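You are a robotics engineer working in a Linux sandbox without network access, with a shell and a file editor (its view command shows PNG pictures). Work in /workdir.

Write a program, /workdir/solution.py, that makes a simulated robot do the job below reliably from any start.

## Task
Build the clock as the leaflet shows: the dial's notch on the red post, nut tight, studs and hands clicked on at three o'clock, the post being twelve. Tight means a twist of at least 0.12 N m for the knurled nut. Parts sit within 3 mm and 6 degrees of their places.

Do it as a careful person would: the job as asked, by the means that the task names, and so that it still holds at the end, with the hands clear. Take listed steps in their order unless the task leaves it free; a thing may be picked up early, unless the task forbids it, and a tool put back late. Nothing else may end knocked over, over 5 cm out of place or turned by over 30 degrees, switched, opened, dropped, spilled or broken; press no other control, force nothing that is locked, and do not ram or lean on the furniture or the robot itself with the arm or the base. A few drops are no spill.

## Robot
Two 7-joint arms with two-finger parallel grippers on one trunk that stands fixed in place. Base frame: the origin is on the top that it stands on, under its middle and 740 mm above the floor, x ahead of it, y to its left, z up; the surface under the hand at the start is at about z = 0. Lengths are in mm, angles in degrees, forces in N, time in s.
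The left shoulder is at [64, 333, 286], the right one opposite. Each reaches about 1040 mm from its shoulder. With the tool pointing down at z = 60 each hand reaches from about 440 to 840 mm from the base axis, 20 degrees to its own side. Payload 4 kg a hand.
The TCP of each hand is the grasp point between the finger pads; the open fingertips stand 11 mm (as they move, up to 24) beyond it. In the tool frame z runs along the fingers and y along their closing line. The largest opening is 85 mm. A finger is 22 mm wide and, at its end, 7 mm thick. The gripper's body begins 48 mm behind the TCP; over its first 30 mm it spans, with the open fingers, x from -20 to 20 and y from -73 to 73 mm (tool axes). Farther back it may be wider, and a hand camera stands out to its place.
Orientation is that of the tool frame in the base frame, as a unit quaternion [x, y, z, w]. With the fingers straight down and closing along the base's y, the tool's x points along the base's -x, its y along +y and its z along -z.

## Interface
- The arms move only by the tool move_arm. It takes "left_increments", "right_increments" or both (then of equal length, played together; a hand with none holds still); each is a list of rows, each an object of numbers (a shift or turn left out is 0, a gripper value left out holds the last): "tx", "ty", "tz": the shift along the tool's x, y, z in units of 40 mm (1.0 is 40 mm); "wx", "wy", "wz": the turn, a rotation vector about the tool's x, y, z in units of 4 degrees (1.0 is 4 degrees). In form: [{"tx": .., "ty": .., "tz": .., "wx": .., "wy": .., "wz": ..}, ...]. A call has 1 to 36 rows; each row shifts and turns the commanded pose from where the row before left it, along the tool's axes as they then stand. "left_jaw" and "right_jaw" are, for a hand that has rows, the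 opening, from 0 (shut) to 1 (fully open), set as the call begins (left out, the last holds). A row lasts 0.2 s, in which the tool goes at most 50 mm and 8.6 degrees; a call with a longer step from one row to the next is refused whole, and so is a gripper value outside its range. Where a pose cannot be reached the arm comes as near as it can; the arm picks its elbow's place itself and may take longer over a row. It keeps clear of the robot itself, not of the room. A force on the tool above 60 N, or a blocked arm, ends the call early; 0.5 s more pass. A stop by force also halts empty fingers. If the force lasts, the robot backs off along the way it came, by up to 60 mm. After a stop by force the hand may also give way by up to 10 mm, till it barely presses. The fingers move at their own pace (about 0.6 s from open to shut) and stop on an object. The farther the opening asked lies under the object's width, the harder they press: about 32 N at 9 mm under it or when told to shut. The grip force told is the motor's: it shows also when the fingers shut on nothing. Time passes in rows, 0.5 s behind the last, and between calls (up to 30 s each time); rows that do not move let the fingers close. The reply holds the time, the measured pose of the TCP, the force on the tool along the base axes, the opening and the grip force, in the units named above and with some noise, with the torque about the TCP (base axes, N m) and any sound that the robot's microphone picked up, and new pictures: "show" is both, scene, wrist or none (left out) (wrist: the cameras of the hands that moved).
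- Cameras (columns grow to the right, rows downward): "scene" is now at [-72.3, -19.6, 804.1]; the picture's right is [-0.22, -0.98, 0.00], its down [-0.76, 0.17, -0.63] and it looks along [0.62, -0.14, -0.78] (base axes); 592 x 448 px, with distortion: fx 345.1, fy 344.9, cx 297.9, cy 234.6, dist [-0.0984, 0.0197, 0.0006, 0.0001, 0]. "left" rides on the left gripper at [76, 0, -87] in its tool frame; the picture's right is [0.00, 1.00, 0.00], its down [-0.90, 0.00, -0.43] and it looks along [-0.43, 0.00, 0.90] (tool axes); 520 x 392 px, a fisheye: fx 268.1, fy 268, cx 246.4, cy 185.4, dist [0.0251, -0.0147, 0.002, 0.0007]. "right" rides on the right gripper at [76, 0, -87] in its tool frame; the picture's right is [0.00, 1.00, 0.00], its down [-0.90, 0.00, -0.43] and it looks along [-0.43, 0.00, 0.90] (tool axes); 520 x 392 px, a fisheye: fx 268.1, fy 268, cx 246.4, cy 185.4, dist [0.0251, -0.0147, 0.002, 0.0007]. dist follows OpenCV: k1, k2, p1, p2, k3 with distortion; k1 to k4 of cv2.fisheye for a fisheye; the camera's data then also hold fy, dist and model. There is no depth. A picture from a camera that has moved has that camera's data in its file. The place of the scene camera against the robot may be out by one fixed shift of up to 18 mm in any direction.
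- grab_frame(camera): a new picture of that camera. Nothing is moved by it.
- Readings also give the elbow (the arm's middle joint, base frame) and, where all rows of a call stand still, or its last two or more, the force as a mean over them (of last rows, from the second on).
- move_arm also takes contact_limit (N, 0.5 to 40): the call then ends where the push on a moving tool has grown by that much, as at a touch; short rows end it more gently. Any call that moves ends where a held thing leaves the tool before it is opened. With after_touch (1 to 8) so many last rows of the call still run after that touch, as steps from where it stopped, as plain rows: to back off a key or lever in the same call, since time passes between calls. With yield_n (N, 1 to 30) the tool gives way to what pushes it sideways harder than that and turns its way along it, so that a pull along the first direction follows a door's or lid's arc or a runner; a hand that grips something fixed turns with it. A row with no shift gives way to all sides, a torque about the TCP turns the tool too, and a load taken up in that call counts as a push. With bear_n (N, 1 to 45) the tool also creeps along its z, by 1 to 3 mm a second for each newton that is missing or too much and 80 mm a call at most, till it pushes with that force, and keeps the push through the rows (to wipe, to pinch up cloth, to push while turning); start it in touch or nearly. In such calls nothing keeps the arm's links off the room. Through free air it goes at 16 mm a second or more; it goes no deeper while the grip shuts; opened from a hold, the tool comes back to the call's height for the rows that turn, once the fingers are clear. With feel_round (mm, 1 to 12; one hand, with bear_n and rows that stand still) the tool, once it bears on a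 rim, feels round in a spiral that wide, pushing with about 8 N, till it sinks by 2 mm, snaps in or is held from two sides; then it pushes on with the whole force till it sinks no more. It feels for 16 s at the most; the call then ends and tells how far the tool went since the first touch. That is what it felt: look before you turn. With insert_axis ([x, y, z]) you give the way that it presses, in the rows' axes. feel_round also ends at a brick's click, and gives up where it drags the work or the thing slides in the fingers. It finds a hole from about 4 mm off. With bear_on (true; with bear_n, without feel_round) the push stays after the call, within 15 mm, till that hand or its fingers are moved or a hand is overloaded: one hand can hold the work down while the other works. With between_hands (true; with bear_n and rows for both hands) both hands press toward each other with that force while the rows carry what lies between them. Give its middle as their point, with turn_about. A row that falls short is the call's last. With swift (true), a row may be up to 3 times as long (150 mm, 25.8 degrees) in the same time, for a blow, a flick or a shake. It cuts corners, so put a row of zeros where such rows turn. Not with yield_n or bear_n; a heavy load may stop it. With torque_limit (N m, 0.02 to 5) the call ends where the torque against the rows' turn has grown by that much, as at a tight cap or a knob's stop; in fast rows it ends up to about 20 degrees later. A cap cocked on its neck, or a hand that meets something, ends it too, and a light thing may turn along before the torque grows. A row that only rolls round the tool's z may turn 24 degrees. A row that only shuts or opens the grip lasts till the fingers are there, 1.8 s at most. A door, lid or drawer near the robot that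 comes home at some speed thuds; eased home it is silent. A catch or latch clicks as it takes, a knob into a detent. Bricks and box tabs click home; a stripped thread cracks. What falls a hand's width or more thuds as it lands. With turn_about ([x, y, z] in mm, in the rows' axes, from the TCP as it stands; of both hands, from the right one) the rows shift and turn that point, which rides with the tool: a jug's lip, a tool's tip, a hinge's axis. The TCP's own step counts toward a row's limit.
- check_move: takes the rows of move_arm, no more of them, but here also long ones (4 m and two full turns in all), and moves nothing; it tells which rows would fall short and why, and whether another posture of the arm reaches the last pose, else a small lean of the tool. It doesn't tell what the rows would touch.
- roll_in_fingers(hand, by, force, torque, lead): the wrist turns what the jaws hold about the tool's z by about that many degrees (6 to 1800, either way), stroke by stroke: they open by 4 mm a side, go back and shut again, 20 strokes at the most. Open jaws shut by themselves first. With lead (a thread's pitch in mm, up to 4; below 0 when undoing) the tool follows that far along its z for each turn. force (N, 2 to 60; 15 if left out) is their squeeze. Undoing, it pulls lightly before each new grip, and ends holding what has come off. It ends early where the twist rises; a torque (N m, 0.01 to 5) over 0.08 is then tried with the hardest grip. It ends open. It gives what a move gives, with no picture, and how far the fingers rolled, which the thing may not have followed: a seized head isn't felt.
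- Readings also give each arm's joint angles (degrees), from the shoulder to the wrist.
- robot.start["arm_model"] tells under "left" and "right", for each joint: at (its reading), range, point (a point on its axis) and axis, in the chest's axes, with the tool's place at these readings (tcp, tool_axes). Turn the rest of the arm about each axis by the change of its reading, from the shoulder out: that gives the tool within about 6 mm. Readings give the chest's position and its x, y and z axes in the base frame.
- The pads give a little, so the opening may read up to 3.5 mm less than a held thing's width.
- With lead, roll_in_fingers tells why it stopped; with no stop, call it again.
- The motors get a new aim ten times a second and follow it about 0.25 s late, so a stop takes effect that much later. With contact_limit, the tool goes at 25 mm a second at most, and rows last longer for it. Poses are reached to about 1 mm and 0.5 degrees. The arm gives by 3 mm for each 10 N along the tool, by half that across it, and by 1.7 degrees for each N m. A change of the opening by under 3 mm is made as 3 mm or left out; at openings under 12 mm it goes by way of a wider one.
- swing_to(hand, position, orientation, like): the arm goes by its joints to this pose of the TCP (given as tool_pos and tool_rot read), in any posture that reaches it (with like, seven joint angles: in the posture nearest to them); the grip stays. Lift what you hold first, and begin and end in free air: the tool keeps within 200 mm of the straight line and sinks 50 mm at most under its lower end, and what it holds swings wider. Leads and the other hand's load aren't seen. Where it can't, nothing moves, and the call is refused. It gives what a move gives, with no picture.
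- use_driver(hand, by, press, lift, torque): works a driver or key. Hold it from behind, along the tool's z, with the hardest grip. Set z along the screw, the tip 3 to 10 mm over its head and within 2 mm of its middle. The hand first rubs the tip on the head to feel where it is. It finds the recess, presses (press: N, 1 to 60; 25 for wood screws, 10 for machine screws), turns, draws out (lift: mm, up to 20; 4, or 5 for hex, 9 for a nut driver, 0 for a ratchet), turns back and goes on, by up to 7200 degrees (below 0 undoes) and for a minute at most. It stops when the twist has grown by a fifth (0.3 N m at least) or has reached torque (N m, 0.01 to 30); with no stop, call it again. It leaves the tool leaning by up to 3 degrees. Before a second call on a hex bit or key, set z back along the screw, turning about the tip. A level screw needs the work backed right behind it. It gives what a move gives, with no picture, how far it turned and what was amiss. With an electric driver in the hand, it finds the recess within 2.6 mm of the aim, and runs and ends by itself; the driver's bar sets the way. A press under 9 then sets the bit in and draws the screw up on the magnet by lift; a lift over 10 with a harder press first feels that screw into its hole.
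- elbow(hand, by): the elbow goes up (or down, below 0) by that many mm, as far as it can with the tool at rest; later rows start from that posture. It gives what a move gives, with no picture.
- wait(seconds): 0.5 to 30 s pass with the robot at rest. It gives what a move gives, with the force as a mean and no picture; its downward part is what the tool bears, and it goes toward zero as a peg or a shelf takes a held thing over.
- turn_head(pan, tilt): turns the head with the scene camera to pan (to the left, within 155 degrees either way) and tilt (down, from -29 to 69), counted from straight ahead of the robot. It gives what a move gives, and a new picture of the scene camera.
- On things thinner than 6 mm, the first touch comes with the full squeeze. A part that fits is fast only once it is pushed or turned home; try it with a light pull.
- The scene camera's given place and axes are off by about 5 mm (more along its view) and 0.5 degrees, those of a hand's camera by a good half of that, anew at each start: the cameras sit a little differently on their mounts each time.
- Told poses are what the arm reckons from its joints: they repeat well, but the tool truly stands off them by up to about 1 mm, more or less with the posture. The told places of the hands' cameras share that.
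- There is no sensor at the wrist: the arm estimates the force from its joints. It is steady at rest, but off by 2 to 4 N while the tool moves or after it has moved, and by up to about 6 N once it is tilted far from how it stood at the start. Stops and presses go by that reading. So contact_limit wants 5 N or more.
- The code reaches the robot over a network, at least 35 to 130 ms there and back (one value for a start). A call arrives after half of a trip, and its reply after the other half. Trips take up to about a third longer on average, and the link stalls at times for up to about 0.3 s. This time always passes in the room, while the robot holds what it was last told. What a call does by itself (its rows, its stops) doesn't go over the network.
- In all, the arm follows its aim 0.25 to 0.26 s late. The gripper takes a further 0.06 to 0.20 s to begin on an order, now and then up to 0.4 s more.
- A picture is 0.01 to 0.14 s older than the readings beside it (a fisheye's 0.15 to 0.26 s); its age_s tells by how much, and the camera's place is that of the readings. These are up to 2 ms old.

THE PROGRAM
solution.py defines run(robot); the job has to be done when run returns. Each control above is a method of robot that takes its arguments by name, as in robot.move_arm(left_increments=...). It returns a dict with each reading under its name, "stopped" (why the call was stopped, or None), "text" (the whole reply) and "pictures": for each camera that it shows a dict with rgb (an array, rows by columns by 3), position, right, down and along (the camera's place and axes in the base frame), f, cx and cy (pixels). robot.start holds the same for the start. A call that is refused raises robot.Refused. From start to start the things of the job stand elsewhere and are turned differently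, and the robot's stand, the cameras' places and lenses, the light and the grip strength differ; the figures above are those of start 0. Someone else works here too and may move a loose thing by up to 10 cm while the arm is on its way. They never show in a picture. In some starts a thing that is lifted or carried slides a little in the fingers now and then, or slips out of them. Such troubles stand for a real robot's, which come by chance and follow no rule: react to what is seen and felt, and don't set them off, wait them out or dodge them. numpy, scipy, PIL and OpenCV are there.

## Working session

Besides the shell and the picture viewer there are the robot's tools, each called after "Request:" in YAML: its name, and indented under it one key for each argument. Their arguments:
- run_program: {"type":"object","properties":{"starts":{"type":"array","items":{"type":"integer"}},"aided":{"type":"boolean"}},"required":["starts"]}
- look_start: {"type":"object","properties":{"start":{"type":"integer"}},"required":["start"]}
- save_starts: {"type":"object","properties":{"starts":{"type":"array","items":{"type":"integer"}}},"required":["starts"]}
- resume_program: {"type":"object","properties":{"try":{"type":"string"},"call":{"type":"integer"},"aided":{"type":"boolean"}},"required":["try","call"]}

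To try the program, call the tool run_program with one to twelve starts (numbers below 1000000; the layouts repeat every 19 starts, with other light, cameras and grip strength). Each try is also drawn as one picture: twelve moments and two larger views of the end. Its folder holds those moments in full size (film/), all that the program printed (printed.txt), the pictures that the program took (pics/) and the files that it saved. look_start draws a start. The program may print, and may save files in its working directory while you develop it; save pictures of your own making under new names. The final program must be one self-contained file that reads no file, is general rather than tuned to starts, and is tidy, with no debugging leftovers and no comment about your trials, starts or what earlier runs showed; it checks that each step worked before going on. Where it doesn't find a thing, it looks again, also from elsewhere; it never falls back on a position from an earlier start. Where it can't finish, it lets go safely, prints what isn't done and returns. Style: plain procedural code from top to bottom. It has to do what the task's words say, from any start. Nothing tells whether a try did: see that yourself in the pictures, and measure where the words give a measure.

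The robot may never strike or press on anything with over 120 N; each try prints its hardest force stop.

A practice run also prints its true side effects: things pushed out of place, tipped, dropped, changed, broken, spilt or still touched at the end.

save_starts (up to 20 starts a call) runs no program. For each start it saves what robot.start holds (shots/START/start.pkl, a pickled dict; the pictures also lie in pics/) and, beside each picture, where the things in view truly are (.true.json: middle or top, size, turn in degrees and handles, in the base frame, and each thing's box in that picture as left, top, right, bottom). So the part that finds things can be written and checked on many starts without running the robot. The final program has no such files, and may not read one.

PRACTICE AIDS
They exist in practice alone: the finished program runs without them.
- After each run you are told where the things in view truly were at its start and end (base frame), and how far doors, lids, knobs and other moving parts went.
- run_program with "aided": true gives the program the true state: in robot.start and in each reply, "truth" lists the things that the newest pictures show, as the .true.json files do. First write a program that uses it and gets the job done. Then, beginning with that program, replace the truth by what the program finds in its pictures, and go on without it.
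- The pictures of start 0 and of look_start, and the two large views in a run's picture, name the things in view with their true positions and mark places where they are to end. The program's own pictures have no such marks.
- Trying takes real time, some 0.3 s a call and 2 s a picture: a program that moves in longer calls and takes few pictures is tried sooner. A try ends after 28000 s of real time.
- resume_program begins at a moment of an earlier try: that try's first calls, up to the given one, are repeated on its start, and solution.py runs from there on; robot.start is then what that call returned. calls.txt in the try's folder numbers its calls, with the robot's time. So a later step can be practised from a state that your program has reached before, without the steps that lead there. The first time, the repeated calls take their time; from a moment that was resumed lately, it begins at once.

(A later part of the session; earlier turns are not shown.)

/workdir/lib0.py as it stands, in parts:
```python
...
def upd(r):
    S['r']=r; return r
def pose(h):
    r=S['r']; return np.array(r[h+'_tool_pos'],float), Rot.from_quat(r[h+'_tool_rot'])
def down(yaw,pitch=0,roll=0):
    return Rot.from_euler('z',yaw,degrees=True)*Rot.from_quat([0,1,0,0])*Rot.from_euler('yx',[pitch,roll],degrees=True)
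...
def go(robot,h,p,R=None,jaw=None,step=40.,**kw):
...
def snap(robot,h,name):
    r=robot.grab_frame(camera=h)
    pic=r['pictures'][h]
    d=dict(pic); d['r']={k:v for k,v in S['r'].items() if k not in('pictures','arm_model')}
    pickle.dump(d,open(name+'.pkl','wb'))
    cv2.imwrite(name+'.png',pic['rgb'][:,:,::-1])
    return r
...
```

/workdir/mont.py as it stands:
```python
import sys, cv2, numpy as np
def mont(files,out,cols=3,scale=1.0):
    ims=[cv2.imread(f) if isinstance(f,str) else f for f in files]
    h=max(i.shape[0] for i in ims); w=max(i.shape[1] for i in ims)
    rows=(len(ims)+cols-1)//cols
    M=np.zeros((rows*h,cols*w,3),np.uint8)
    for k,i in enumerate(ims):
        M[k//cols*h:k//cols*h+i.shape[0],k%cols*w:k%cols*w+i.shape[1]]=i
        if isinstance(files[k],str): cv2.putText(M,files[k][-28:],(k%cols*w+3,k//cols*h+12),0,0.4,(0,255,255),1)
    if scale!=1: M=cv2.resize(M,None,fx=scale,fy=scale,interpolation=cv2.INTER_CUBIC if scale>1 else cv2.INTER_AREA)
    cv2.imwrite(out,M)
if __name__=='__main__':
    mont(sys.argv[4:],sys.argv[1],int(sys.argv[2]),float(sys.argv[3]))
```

Request:
run_program:
  starts: [0]
  aided: true

```text
start 0: the program ran to its end; ended at 69 s after 70 calls; force stops 0; side effects: none; picture: runs/003_start0/film.png
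truly, at the start (base frame, mm): clock jig middle [583.0, -328.0, 38.0], turned 134.0 degrees; clock movement middle [527.0, -117.0, 30.0], turned -41.0 degrees; rubber washer middle [498.0, -69.0, 17.0], turned 134.0 degrees; poured dial middle [744.0, -485.0, 39.0], turned 99.0 degrees; brass washer middle [464.0, -33.0, 17.0], turned 134.0 degrees; knurled nut middle [523.0, -193.0, 10.0], turned 104.0 degrees; hour stud middle [431.0, -137.0, 13.0], turned -152.0 degrees; hour stud middle [543.0, -53.0, 13.0], turned 35.0 degrees; hour stud middle [491.0, -30.0, 13.0], turned 170.0 degrees; hour stud middle [474.0, 3.0, 13.0], turned 62.0 degrees; hour hand middle [417.0, -204.0, 21.0], turned 134.0 degrees; minute hand middle [371.0, -236.0, 21.0], turned 44.0 degrees; leaflet middle [471.0, -609.0, 133.0], turned 138.0 degrees; clock work board middle [603.0, -309.0, 18.0], turned 134.0 degrees
truly, at the end (base frame, mm): clock jig middle [583.0, -328.0, 38.0], turned 134.0 degrees; clock movement middle [527.0, -117.0, 30.0], turned -41.0 degrees; rubber washer middle [498.0, -69.0, 17.0], turned 134.0 degrees; poured dial middle [744.0, -485.0, 39.0], turned 99.0 degrees; brass washer middle [464.0, -33.0, 17.0], turned 134.0 degrees; knurled nut middle [523.0, -193.0, 10.0], turned 104.0 degrees; hour stud middle [431.0, -137.0, 13.0], turned -152.0 degrees; hour stud middle [543.0, -53.0, 13.0], turned 35.0 degrees; hour stud middle [491.0, -30.0, 13.0], turned 170.0 degrees; hour stud middle [474.0, 3.0, 13.0], turned 62.0 degrees; hour hand middle [417.0, -204.0, 21.0], turned 134.0 degrees; minute hand middle [371.0, -236.0, 21.0], turned 44.0 degrees; clock work board middle [603.0, -309.0, 18.0], turned 134.0 degrees; leaflet middle [471.0, -609.0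, 133.0], turned 138.0 degrees
.3, -0.1] gap 85.1 None t 41.0
go right [ 583 -328  150] -> [ 583.8 -327.7  150.4] angerr 0.28 F [0.1, -0.2, 0.5] gap 85.1 None t 43.0
go right [ 583 -328   88] -> [ 583.4 -328.    87.4] angerr 0.23 F [0.7, 0.0, -0.9] gap 85.1 None t 44.0
go right [ 583 -328  150] -> [ 582.6 -328.2  150.9] angerr 0.28 F [0.0, 0.0, -0.2] gap 85.1 None t 45.2
go right [ 523 -193  150] -> [ 522.9 -193.1  149.4] angerr 0.36 F [-0.5, -0.2, -0.7] gap 85.1 None t 46.6
go right [ 523 -193   85] -> [ 523.2 -192.3   84.6] angerr 0.27 F [0.1, -0.1, -0.4] gap 85.1 None t 47.7
go right [ 523 -193  150] -> [ 522.9 -193.   150.9] angerr 0.18 F [-0.2, -0.7, 0.8] gap 85.1 None t 48.9
go right [ 527 -117  150] -> [ 527.  -116.7  149.5] angerr 0.14 F [-0.4, 0.9, 0.0] gap 85.1 None t 50.0
go right [ 527 -117   85] -> [ 527.  -117.6   85. ] angerr 0.46 F [-1.1, 0.8, 0.1] gap 85.1 None t 51.0
go right [ 527 -117  150] -> [ 527.3 -116.5  150.5] angerr 0.14 F [0.1, -0.5, 1.3] gap 85.1 None t 52.2
go right [498 -69 150] -> [497.3 -68.9 149.8] angerr 0.14 F [-0.2, -0.7, 0.7] gap 85.1 None t 53.2
go right [498 -69  85] -> [497.9 -69.6  84.5] angerr 0.45 F [-0.2, 0.1, 1.3] gap 85.1 None t 54.4
go right [498 -69 150] -> [498.1 -68.6 151. ] angerr 0.52 F [0.5, 0.5, -1.2] gap 85.1 None t 55.5
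go right [464 -33 150] -> [463.9 -33.5 149.6] angerr 0.45 F [0.3, -0.5, -0.4] gap 85.1 None t 56.4
go right [464 -33  85] -> [463.8 -32.9  84.7] angerr 0.41 F [-0.2, 0.7, 0.0] gap 85.1 None t 57.5
go right [464 -33 150] -> [463.9 -32.8 150.4] angerr 0.37 F [0.4, 1.1, 0.3] gap 85.1 None t 58.7
go right [ 440 -120  150] -> [ 440.1 -120.2  150.4] angerr 0.33 F [0.4, -0.3, -1.0] gap 85.1 None t 59.9
go right [ 440 -120   85] -> [ 439.7 -120.8   84.1] angerr 0.31 F [0.0, 0.1, 0.5] gap 85.1 None t 60.9
go right [ 440 -120  150] -> [ 440.5 -119.4  150.5] angerr 0.16 F [0.5, 0.1, -0.3] gap 85.1 None t 62.0
go right [ 417 -204  150] -> [ 416.9 -204.1  149.7] angerr 0.34 F [0.7, -0.2, 0.6] gap 85.1 None t 63.1
go right [ 417 -204   85] -> [ 416.7 -204.9   84.8] angerr 0.42 F [-0.9, -0.3, 1.2] gap 85.1 None t 64.2
go right [ 417 -204  150] -> [ 416.7 -204.   150. ] angerr 0.21 F [-1.6, -0.4, -0.5] gap 85.1 None t 65.4
go right [ 371 -236  150] -> [ 370.4 -235.4  150.1] angerr 0.39 F [-0.3, 0.2, 0.2] gap 85.1 None t 66.4
go right [ 371 -236   85] -> [ 371.6 -236.7   84.9] angerr 0.70 F [-0.3, 0.3, 1.0] gap 85.1 None t 67.4
go right [ 371 -236  150] -> [ 370.6 -236.   150.8] angerr 0.37 F [-0.2, 0.6, -0.3] gap 85.1 None t 68.5
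```

```bash
cd /workdir; ls runs/003_start0; head -90 runs/003_start0/printed.txt | cut -c1-200; cd runs/003_start0; python3 ../../mont.py ../../v/a.png 2 1.8 leaf0.png leaf1.png leaf2.png leaf3.png;  python3 ../../mont.py ../../v/b.png 2 1.8 leaf4.png leaf5.png leaf6.png top0.png
```

```text
bra0.pkl
bra0.png
bra1.pkl
bra1.png
calls.txt
dial0.pkl
dial0.png
dial1.pkl
dial1.png
film
film.png
hh0.pkl
hh0.png
hh1.pkl
hh1.png
jig0.pkl
jig0.png
jig1.pkl
jig1.png
leaf0.pkl
leaf0.png
leaf1.pkl
leaf1.png
leaf2.pkl
leaf2.png
leaf3.pkl
leaf3.png
leaf4.pkl
leaf4.png
leaf5.pkl
leaf5.png
leaf6.pkl
leaf6.png
mh0.pkl
mh0.png
mh1.pkl
mh1.png
mov0.pkl
mov0.png
mov1.pkl
mov1.png
nut0.pkl
nut0.png
nut1.pkl
nut1.png
pics
printed.txt
rack0.pkl
rack0.png
rack1.pkl
rack1.png
rub0.pkl
rub0.png
rub1.pkl
rub1.png
solution.py
top0.pkl
top0.png
top1.pkl
top1.png
top2.pkl
top2.png
go right [ 472.4 -585.8  380. ] -> [ 471.4 -586.1  380.5] angerr 0.20 F [-0.1, -0.6, 0.1] gap 85.1 None t 1.4
go left [350 150 380] -> [349.9 149.8 381. ] angerr 0.00 F [0.3, 0.7, -1.6] gap 85.1 None t 3.7
go right [ 620 -420  380] -> [ 620.9 -420.   379.3] angerr 0.14 F [-1.0, 0.4, -0.6] gap 85.1 None t 5.6
t: 5.6
left_tool_pos: [350.0, 149.9, 381.0]
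left_tool_rot: [-0.001, 1.0, -0.001, 0.0]
left_ft_force: [0.3, 1.0, -1.5]
left_ft_torque: [-0.14, 0.18, 0.11]
left_finger_gap: 85.1
left_grip_force: 0.1
left_joint angles: [37.1, 3.5, 6.0, 89.3, -0.4, 87.2, 148.9]
left_elbow: [85.0, 318.1, 706.3]
right_tool_pos: [620.9, -420.0, 379.3]
right_tool_rot: [-0.382, 0.924, -0.001, 0.0]
right_ft_force: [-1.0, 0.4, -0.6]
right_ft_torque: [-0.28, -0.17, 0.04]
right_finger_gap: 85.1
right_grip_force: 0.0
right_joint angles: [-3.8, 38.6, 15.6, 38.2, -9.8, 104.0, -121.4]
right_elbow: [322.9, -353.0, 614.1]
right joints allow a turn about the tool's z of: [60.0, -310.0]
chest position: [0.0, 0.1, 285.9]
chest axes: [[1.0, 0.0001, 0.0], [-0.0001, 1.0, 0.0], [0.0, 0.0, 1.0]]
head pan, tilt: [-12.5, 50.8]
go right [ 620 -420  380] -> [ 619.5 -421.   381.6] angerr 0.40 F [0.1, 0.9, 1.3] gap 85.1 None t 8.6
t: 8.6
left_tool_pos: [350.9, 149.7, 380.9]
left_tool_rot: [0.0, 1.0, -0.001, 0.0]
left_ft_force: [0.0, 0.2, -0.5]
left_ft_torque: [-0.13, 0.16, 0.21]
left_finger_gap: 85.1
left_grip_force: 0.0
left_joint angles: [37.0, 3.7, 6.0, 89.1, -0.5, 87.2, 148.9]
left_elbow: [85.0, 318.1, 706.3]
right_tool_pos: [619.5, -421.0, 381.6]
right_tool_rot: [0.925, -0.38, -0.002, 0.0]
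right_ft_force: [0.1, 0.9, 1.3]
right_ft_torque: [-0.17, 0.06, 0.12]
right_finger_gap: 85.1
right_grip_force: 0.0
right_joint angles: [-9.4, 38.7, -0.1, 37.2, 0.0, 104.3, -35.4]
right_elbow: [317.8, -378.0, 614.1]
right joints allow a turn about the tool's z of: [150.0, -220.0]
chest position: [0.0, 0.1, 285.9]
chest axes: [[1.0, 0.0, 0.0], [0.0, 1.0, 0.0], [0.0, 0.0, 1.0]]
head pan, tilt: [-12.5, 50.8]
go right [ 620 -420  380] -> [ 619.6 -419.   379.7] angerr 0.42 F [-0.4, -0.3, -1.1] gap 85.1 None t 11.7
t: 11.7
left_tool_pos: [350.9, 149.6, 380.9]
left_tool_rot: [0.0, 1.0, -0.001, 0.0]
left_ft_force: [0.0, 0.1, -0.6]
left_ft_torque: [-0.11, 0.16, 0.19]
left_finger_gap: 85.1
left_grip_force: 0.1
left_joint angles: [37.0, 3.7, 6.0, 89.1, -0.5, 87.2, 148.9]
left_elbow: [85.0, 318.1, 706.3]
right_tool_pos: [619.6, -419.0, 379.7]
right_tool_rot: [0.925, 0.38, 0.002, -0.001]
right_ft_force: [-0.4, -0.3, -1.1]
right_ft_torque: [0.03, -0.02, -0.02]
right_finger_gap: 85.1
right_grip_force: 0.1
right_joint angles: [-15.2, 39.4, -17.8, 37.7, 11.4, 103.9, 48.7]
right_elbow: [315.1, -405.1, 612.0]
right joints allow a turn about the tool's z of: [240.0, -130.0]
chest position: [0.0, 0.1, 285.9]
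chest axes: [[1.0, 0.0, 0.0], [0.0, 1.0, 0.0], [0.0, 0.0, 1.0]]
head pan, tilt: [-12.5, 50.8]
[ 590.25657169 -476.552159    242.39319141]
go right [ 590.3 -476.6  242.4] -> [ 591.  -473.6  247.6] angerr 6.99 F [0.1, -4.8, 5.4] gap 85.1 None t 17.5
[ 610.44248671 -618.52584965  195.39319141]
go right [ 610.4 -618.5  195.4] -> [ 605.2 -572.3  213.8] angerr 3.12 F [-0.4, -4.4, 4.3] gap 85.1 None t 19.2
[ 528.69655591 -544.92148295  195.39319141]
go right [ 528.7 -544.9  195.4] -> [ 528.3 -544.9  195.5] angerr 0.27 F [0.3, -2.5, 3.3] gap 85.1 None t 20.8
[ 446.9506251  -471.31711625  195.39319141]
go right [ 447.  -471.3  195.4] -> [ 447.2 -471.5  194.6] angerr 0.25 F [0.0, -2.7, 3.2] gap 85.1 None t 22.0
[ 470.37019633 -445.30704736  125.39319141]
go right [ 470.4 -445.3  125.4] -> [ 470.6 -445.6  125.3] angerr 0.59 F [0.1, -3.8, 4.3] gap 85.1 None t 23.1
[ 552.11612713 -518.91141406  125.39319141]
go right [ 552.1 -518.9  125.4] -> [ 551.2 -518.5  125.7] angerr 0.53 F [0.0, -2.7, 3.8] gap 85.1 None t 24.4
[ 633.86205793 -592.51578076  125.39319141]
go right [ 633.9 -592.5  125.4] -> [ 592.9 -556.7  125.7] angerr 0.39 F [0.4, -2.1, 3.6] gap 85.1 None t 25.7
go right [ 620 -420  300] -> [ 619.3 -420.5  301.5] angerr 0.42 F [-1.2, -0.9, 1.7] gap 85.1 None t 31.0
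go right [ 620 -420  300] -> [ 620.9 -419.   298.8] angerr 0.18 F [-1.0, -1.5, 0.3] gap 85.1 None t 34.0
go right [ 620 -420  300] -> [ 619.9 -419.9  301. ] angerr 0.36 F [-0.3, -0.5, 0.3] gap 85.1 None t 37.0
go right [ 744 -485  150] -> [ 743.  -485.5  149.8] angerr 0.49 F [0.2, 1.3, 1.4] gap 85.1 None t 38.8
go right [ 744 -485   89] -> [ 743.8 -485.4   88. ] angerr 0.39 F [-1.2, -0.4, 1.0] gap 85.1 None t 40.0
go right [ 744 -485  150] -> [ 744.1 -485.2  150. ] angerr 0.31 F [-1.0, 0.3, -0.1] gap 85.1 None t 41.0
go right [ 583 -328  150] -> [ 583.8 -327.7  150.4] angerr 0.28 F [0.1, -0.2, 0.5] gap 85.1 None t 43.0
go right [ 583 -328   88] -> [ 583.4 -328.    87.4] angerr 0.23 F [0.7, 0.0, -0.9] gap 85.1 None t 44.0
```

View /workdir/v/a.png

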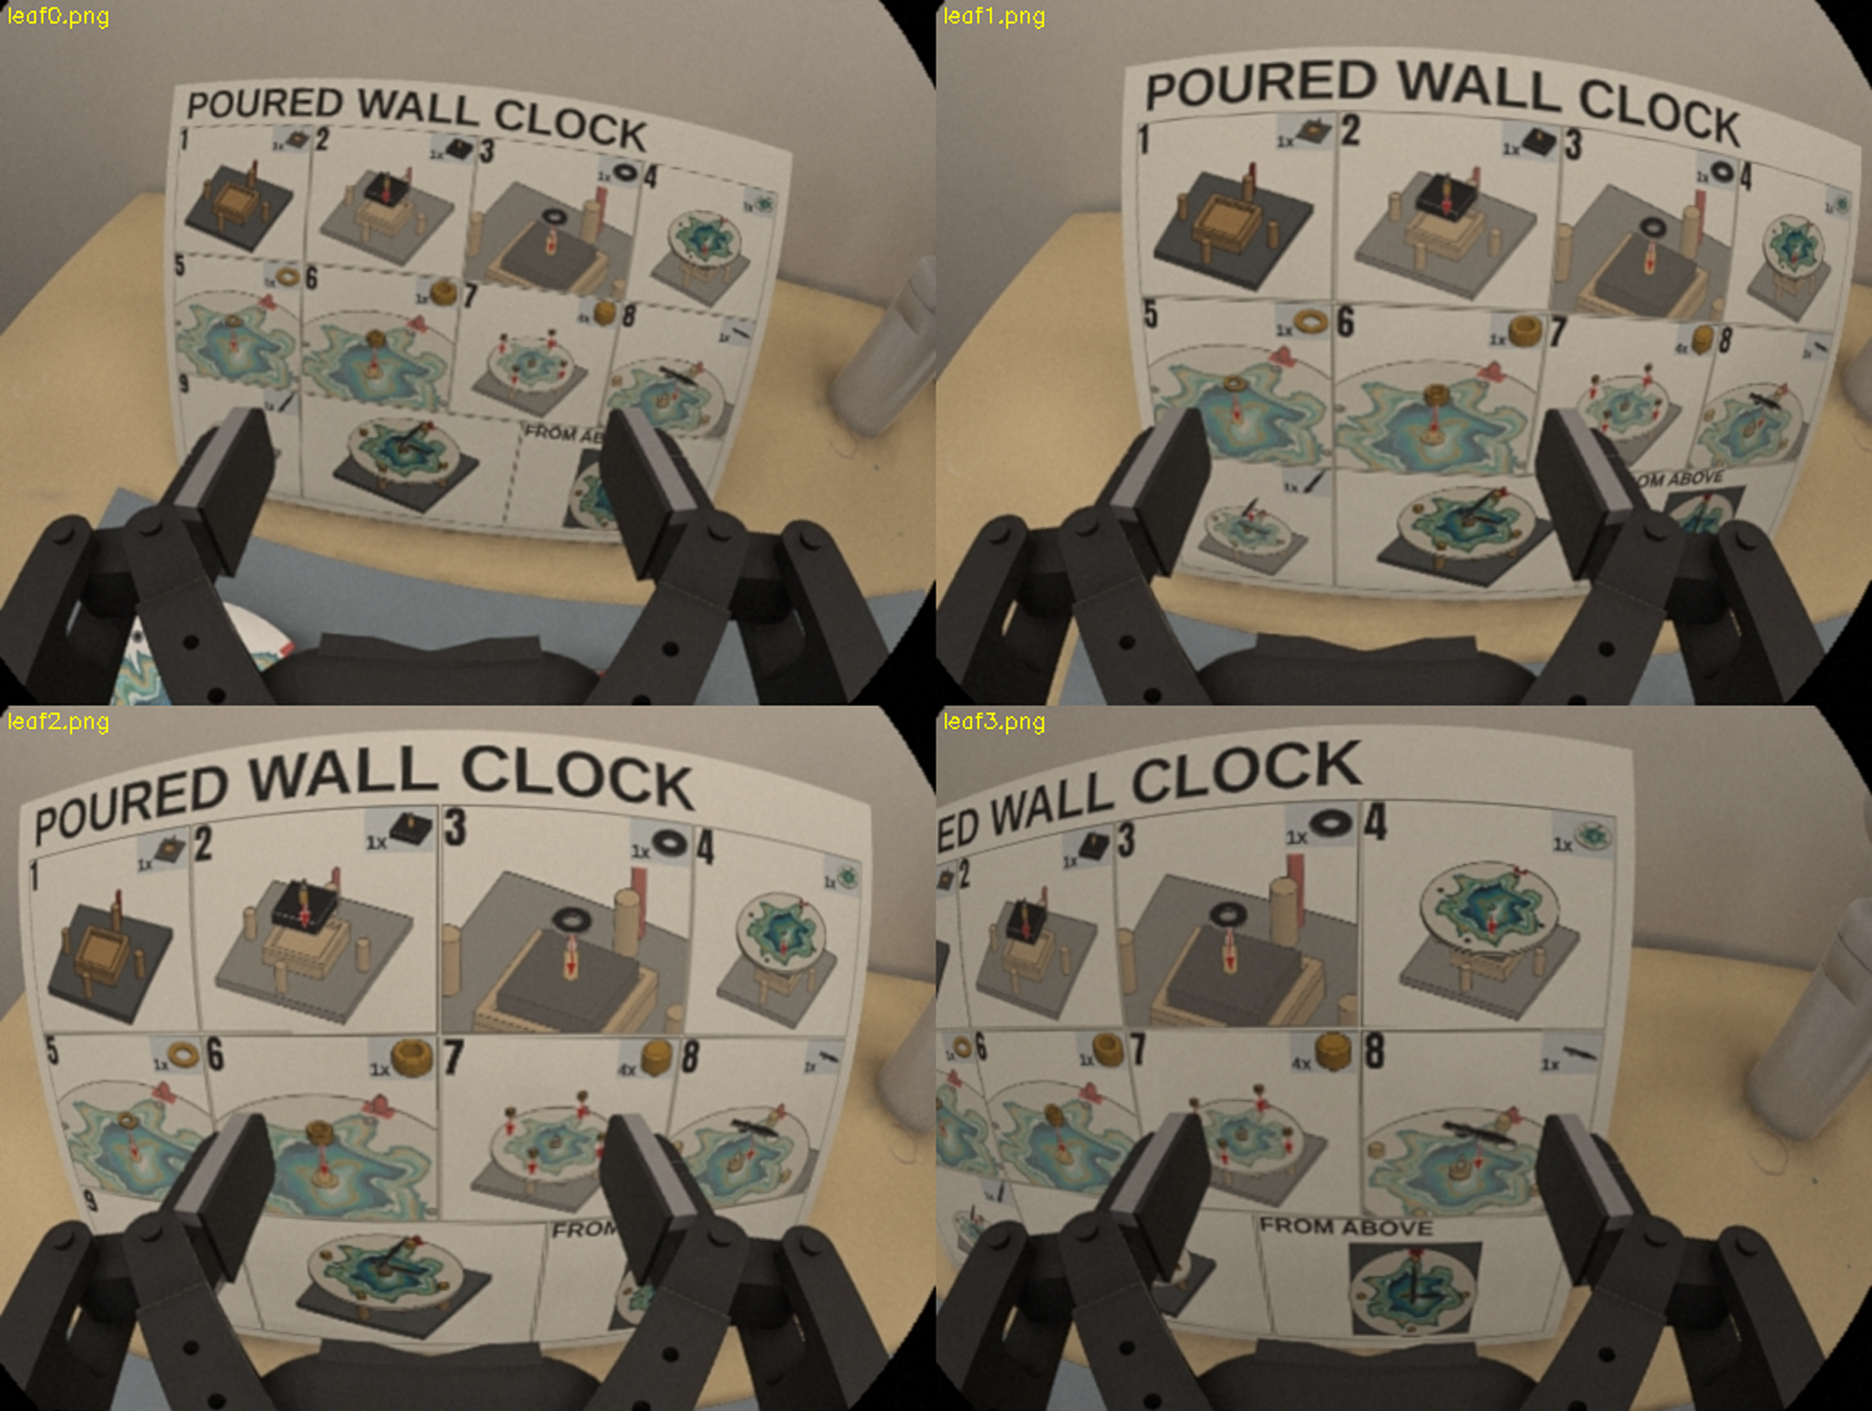

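View /workdir/v/b.png

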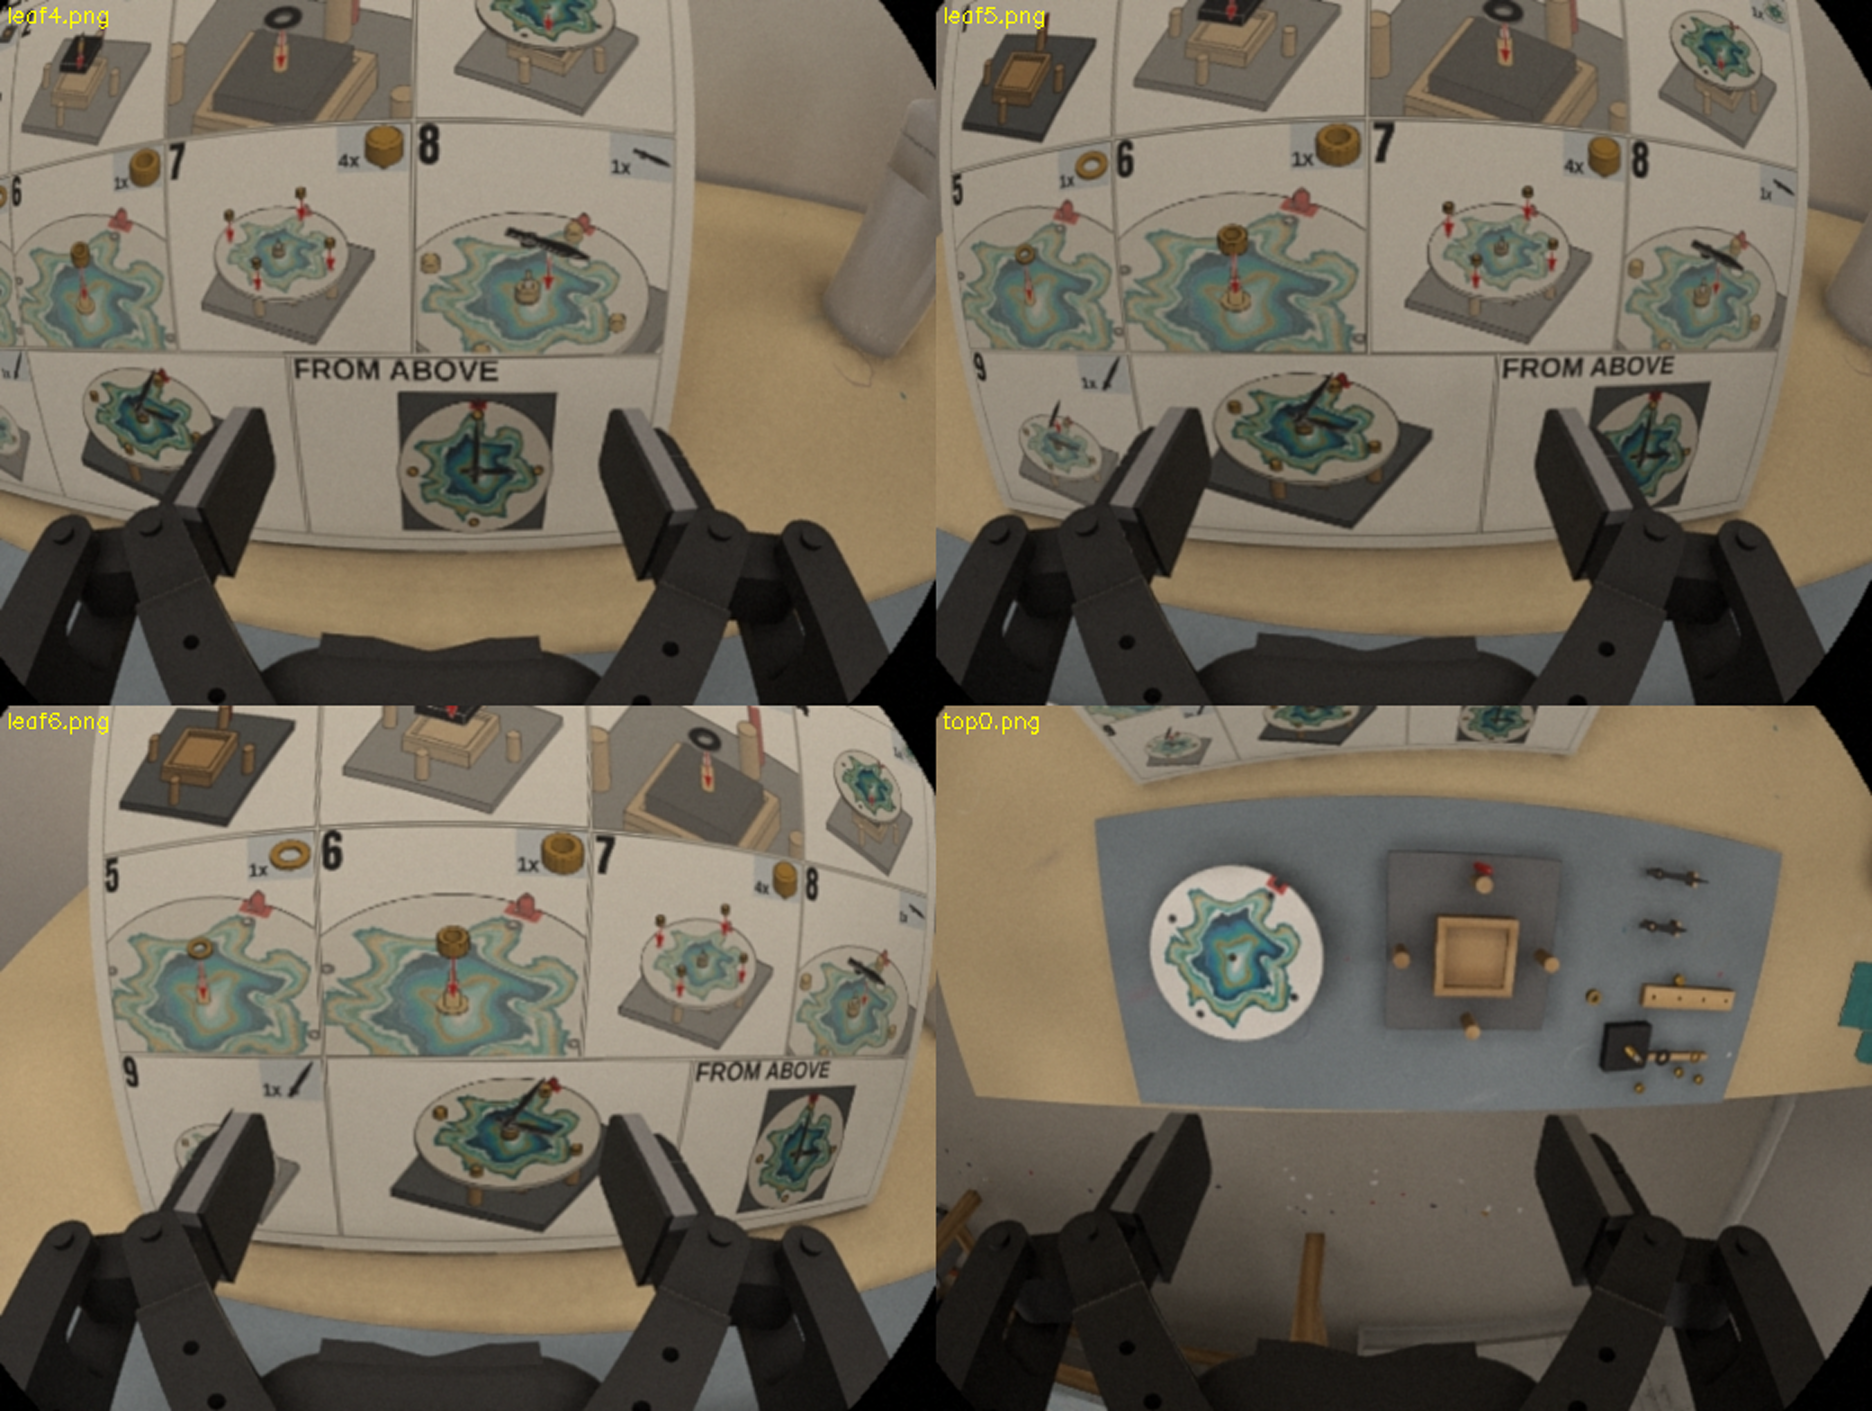

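```bash
cd /workdir/runs/003_start0; python3 - <<'E'
import cv2,sys
sys.path.insert(0,'/workdir')
from mont import mont
def crop(n,x0=110,x1=390,y0=70,y1=290): return cv2.imread(n+'.png')[y0:y1,x0:x1]
mont(['dial1.png','jig1.png'],'/workdir/v/a.png',2,1.8)
mont([crop(n) for n in['nut1','mov1','rub1','rack1','hh1','mh1']],'/workdir/v/b.png',2,3)
E
```

```text
(no output)
```

View /workdir/v/a.png

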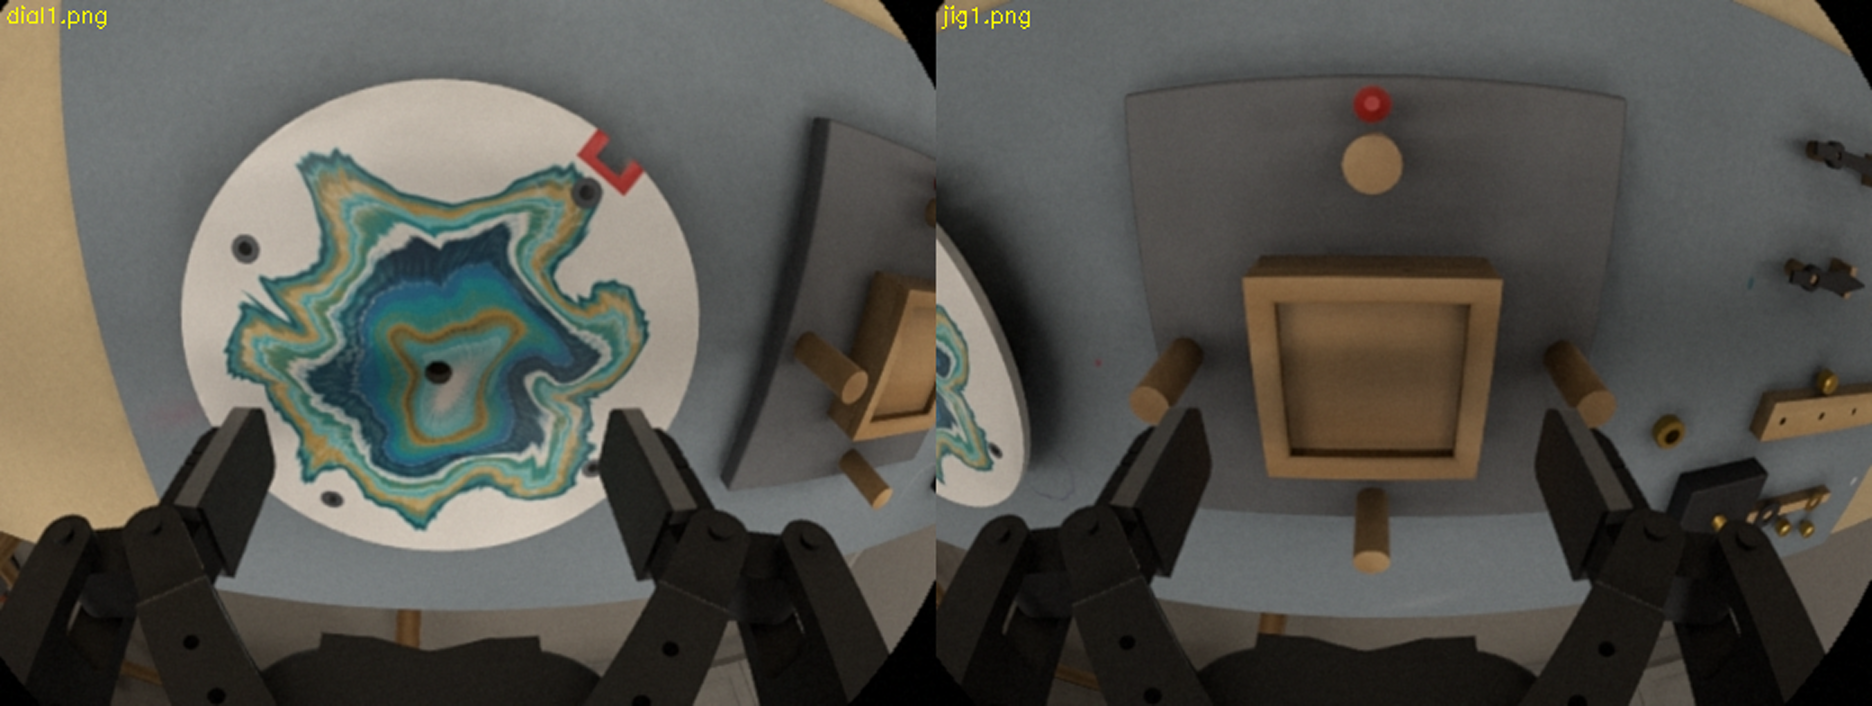

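View /workdir/v/b.png

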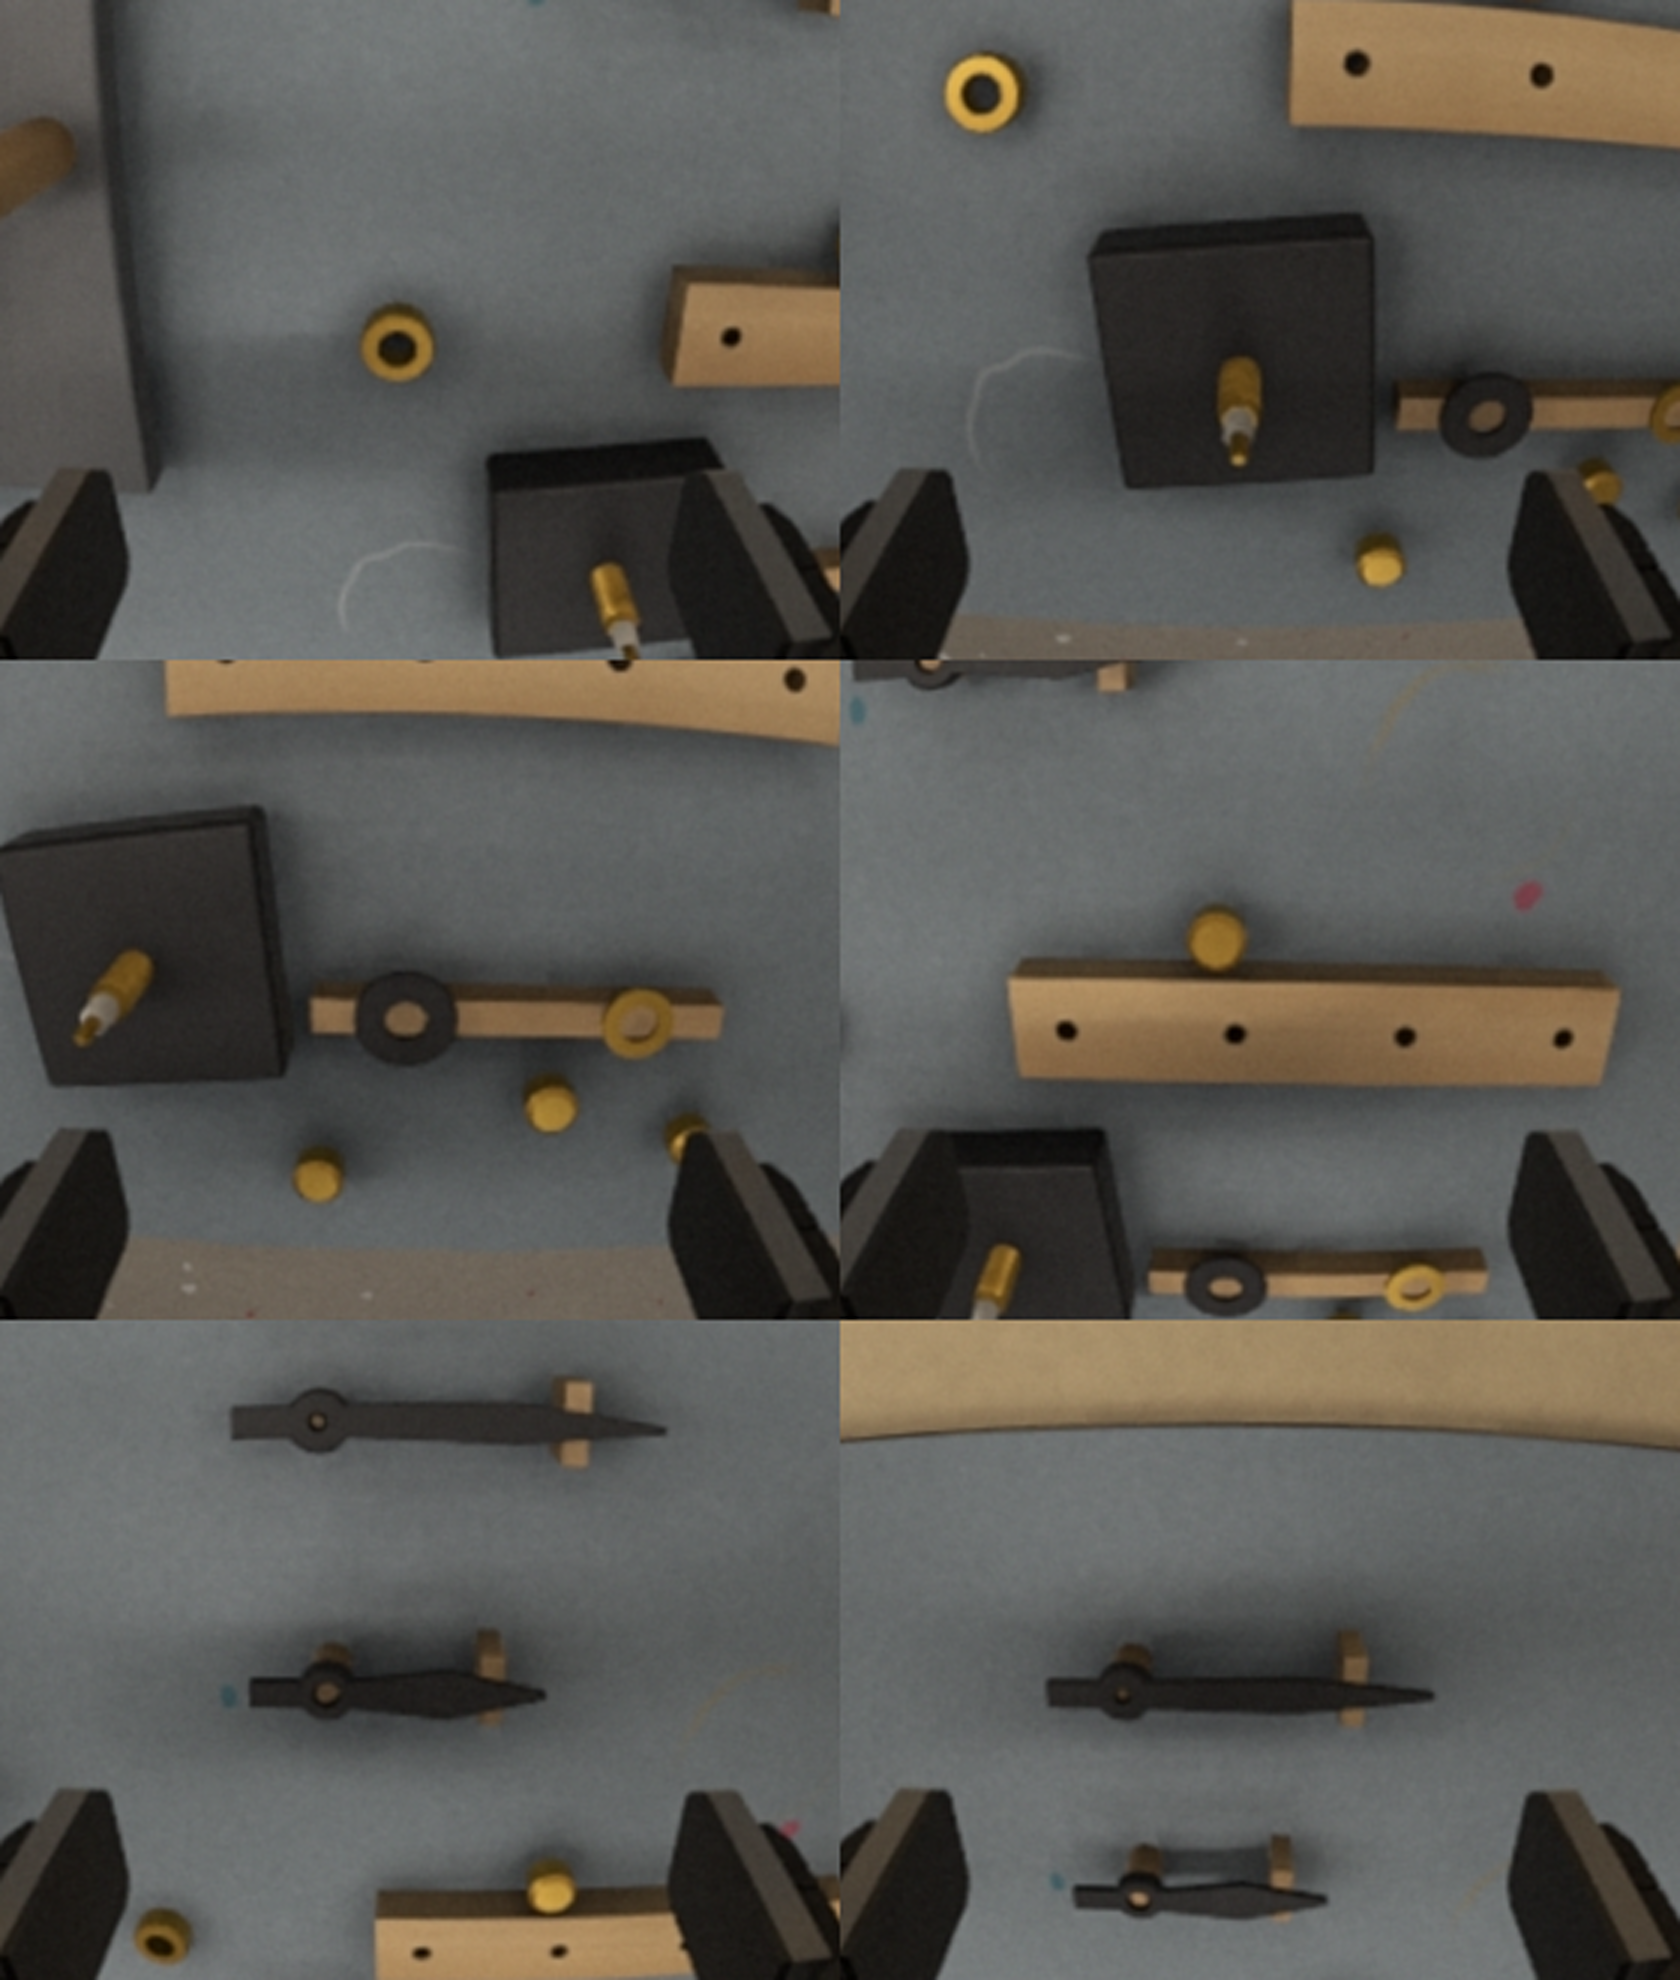

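```bash
cd /workdir; cat > e1.py <<'E'
def run(robot):
    upd(robot.start)
    p,R=pose('right')
    go(robot,'right',[p[0],p[1],380])
    go(robot,'left',[350,200,380])
    go(robot,'right',[560,-300,380],down(45))
    k=0
    def view(name,tg,yaw,tilt,dist,jaw=1.0):
        R=down(yaw,-tilt)
        p=np.array(tg,float)-R.apply([0,0,dist])
        go(robot,'right',p,R,jaw=jaw)
        snap(robot,'right',name)
    def up(yaw):
        p,R=pose('right'); go(robot,'right',[p[0],p[1],200]); go(robot,'right',[p[0],p[1],200],down(yaw))
    for yaw in (45,135,225):
        up(yaw)
        view('j%d_0'%yaw,(603,-309,50),yaw,0,45)
        view('j%d_1'%yaw,(603,-309,50),yaw,25 if yaw!=45 else 15,75)
        up(yaw)
        view('m%d_0'%yaw,(520,-110,30),yaw,0,60)
        view('m%d_1'%yaw,(520,-110,30),yaw,35,75)
        up(yaw)
    up(225)
    view('s225',(491,-30,20),225,45,60); up(225)
    view('mm225',(527,-117,40),225,50,50); up(225)
    view('h225',(405,-215,30),225,45,70); up(225)
    up(135);up(45);up(-20)
    go(robot,'right',[640,-400,200])
    view('d0',(744,-485,60),-30,30,90)
    view('d1',(744,-485,40),-30,0,50)
    up(0)
    go(robot,'right',[523,-193,200])
    view('n0',(523,-193,10),0,0,35)
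    view('n1',(523,-193,10),0,0,35,0.3)
    view('n2',(523,-193,10),0,0,45,0.0)
    up(0)
    robot.turn_head(pan=-25,tilt=48)
    go(robot,'left',[500,60,200],down(-40))
    go(robot,'right',[450,-450,380])
    R=down(-45,-55)
    go(robot,'left',[560,-160,130],R); snap(robot,'left','l0')
    go(robot,'left',[660,-260,130],R); snap(robot,'left','l1')
    R=down(-55,-70)
    go(robot,'left',[740,-300,90],R); snap(robot,'left','l2')
    snap(robot,'scene','sc')
E
cat lib0.py e1.py > solution.py; python3 -c "
from lib0 import *
print(down(0,-30).apply([0,0,1]), down(0,-30).apply([76,0,-87]))"
```

```text
[ 0.5        0.        -0.8660254] [-109.31793069    0.           37.34421013]
```

Request:
run_program:
  starts: [0]

```text
start 0: the program ran to its end; ended at 119 s after 91 calls; force stops 0; side effects: none; picture: runs/004_start0/film.png
truly, at the start (base frame, mm): clock jig middle [583.0, -328.0, 38.0], turned 134.0 degrees; clock movement middle [527.0, -117.0, 30.0], turned -41.0 degrees; rubber washer middle [498.0, -69.0, 17.0], turned 134.0 degrees; poured dial middle [744.0, -485.0, 39.0], turned 99.0 degrees; brass washer middle [464.0, -33.0, 17.0], turned 134.0 degrees; knurled nut middle [523.0, -193.0, 10.0], turned 104.0 degrees; hour stud middle [431.0, -137.0, 13.0], turned -152.0 degrees; hour stud middle [543.0, -53.0, 13.0], turned 35.0 degrees; hour stud middle [491.0, -30.0, 13.0], turned 170.0 degrees; hour stud middle [474.0, 3.0, 13.0], turned 62.0 degrees; hour hand middle [417.0, -204.0, 21.0], turned 134.0 degrees; minute hand middle [371.0, -236.0, 21.0], turned 44.0 degrees; leaflet middle [471.0, -609.0, 133.0], turned 138.0 degrees; clock work board middle [603.0, -309.0, 18.0], turned 134.0 degrees
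truly, at the end (base frame, mm): clock jig middle [583.0, -328.0, 38.0], turned 134.0 degrees; clock movement middle [527.0, -117.0, 30.0], turned -41.0 degrees; rubber washer middle [498.0, -69.0, 17.0], turned 134.0 degrees; poured dial middle [744.0, -485.0, 39.0], turned 99.0 degrees; brass washer middle [464.0, -33.0, 17.0], turned 134.0 degrees; knurled nut middle [523.0, -193.0, 10.0], turned 104.0 degrees; hour stud middle [431.0, -137.0, 13.0], turned -152.0 degrees; hour stud middle [543.0, -53.0, 13.0], turned 35.0 degrees; hour stud middle [491.0, -30.0, 13.0], turned 170.0 degrees; hour stud middle [474.0, 3.0, 13.0], turned 62.0 degrees; hour hand middle [417.0, -204.0, 21.0], turned 134.0 degrees; minute hand middle [371.0, -236.0, 21.0], turned 44.0 degrees; clock work board middle [603.0, -309.0, 18.0], turned 134.0 degrees; leaflet middle [471.0, -609.0, 133.0], turned 138.0 degrees
3.0] gap 85.1 None t 75.0
go right [ 441.2 -178.7  200. ] -> [ 441.  -178.6  199.8] angerr 0.29 F [-0.6, -0.4, 0.0] gap 85.1 None t 76.7
go right [ 441.  -178.6  200. ] -> [ 441.2 -178.4  199.9] angerr 0.00 F [-0.2, -0.1, 0.1] gap 85.1 None t 77.5
go right [ 441.  -178.6  200. ] -> [ 441.3 -178.8  199.6] angerr 0.25 F [-0.1, -1.6, 1.0] gap 85.1 None t 80.6
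go right [ 441.3 -178.8  200. ] -> [ 441.7 -179.   200.4] angerr 0.19 F [-0.3, -1.5, 1.0] gap 85.1 None t 81.4
go right [ 441.3 -178.8  200. ] -> [ 441.4 -178.4  199.7] angerr 0.25 F [-0.2, -0.6, 0.0] gap 85.1 None t 84.5
go right [ 441.4 -178.4  200. ] -> [ 441.4 -178.7  201.1] angerr 0.15 F [0.1, -0.3, -0.1] gap 85.1 None t 85.3
go right [ 441.4 -178.4  200. ] -> [ 441.6 -178.5  200.3] angerr 0.52 F [0.1, 0.4, 0.5] gap 85.1 None t 87.6
go right [ 640 -400  200] -> [ 640.8 -398.4  198.8] angerr 0.20 F [0.6, 0.0, -0.5] gap 85.1 None t 90.5
go right [ 705.  -462.5  137.9] -> [ 704.6 -463.1  137.9] angerr 0.44 F [-0.3, -2.6, 0.8] gap 85.1 None t 91.9
go right [ 744. -485.   90.] -> [ 740.2 -482.7   94.3] angerr 2.93 F [0.5, 0.5, 0.7] gap 85.1 None t 93.5
go right [ 740.2 -482.7  200. ] -> [ 740.6 -482.3  124. ] angerr 0.58 F [0.2, 0.8, 0.0] gap 85.1 None t 95.4
go right [ 740.2 -482.7  200. ] -> [ 739.6 -483.9  200.2] angerr 0.53 F [0.3, 0.3, 1.2] gap 85.1 None t 96.8
go right [ 523 -193  200] -> [ 523.4 -192.2  199.2] angerr 0.34 F [0.0, 0.7, 0.8] gap 85.1 None t 99.6
go right [ 523. -193.   45.] -> [ 522.6 -192.4   45.1] angerr 0.26 F [-0.2, 0.0, 0.3] gap 85.1 None t 101.7
go right [ 523. -193.   45.] -> [ 523.2 -193.4   45. ] angerr 0.26 F [0.1, 0.5, 0.3] gap 25.5 None t 103.1
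go right [ 523. -193.   55.] -> [ 522.6 -193.1   55.7] angerr 0.26 F [0.3, -0.4, -0.2] gap 0.0 None t 104.5
go right [ 522.6 -193.1  200. ] -> [ 522.8 -193.2  198.7] angerr 0.00 F [0.2, -0.2, 0.0] gap 0.0 None t 106.7
go right [ 522.6 -193.1  200. ] -> [ 522.4 -193.1  199.8] angerr 0.36 F [0.2, -0.4, 0.0] gap 0.0 None t 107.5
go left [500  60 200] -> [499.4  60.4 199.5] angerr 0.20 F [-1.6, -0.5, 0.6] gap 85.1 None t 110.9
go right [ 450 -450  380] -> [ 449.9 -450.   379.9] angerr 0.26 F [0.8, 1.0, 0.2] gap 0.0 None t 113.2
go left [ 560 -160  130] -> [ 559.7 -160.3  129.4] angerr 0.26 F [2.2, -1.5, 1.3] gap 85.1 None t 115.9
go left [ 660 -260  130] -> [ 659.9 -259.4  129.5] angerr 0.25 F [1.3, -2.3, 2.1] gap 85.1 None t 117.4
go left [ 740 -300   90] -> [ 740.5 -300.8   90.3] angerr 0.38 F [3.2, -1.6, 0.6] gap 85.1 None t 118.8
```

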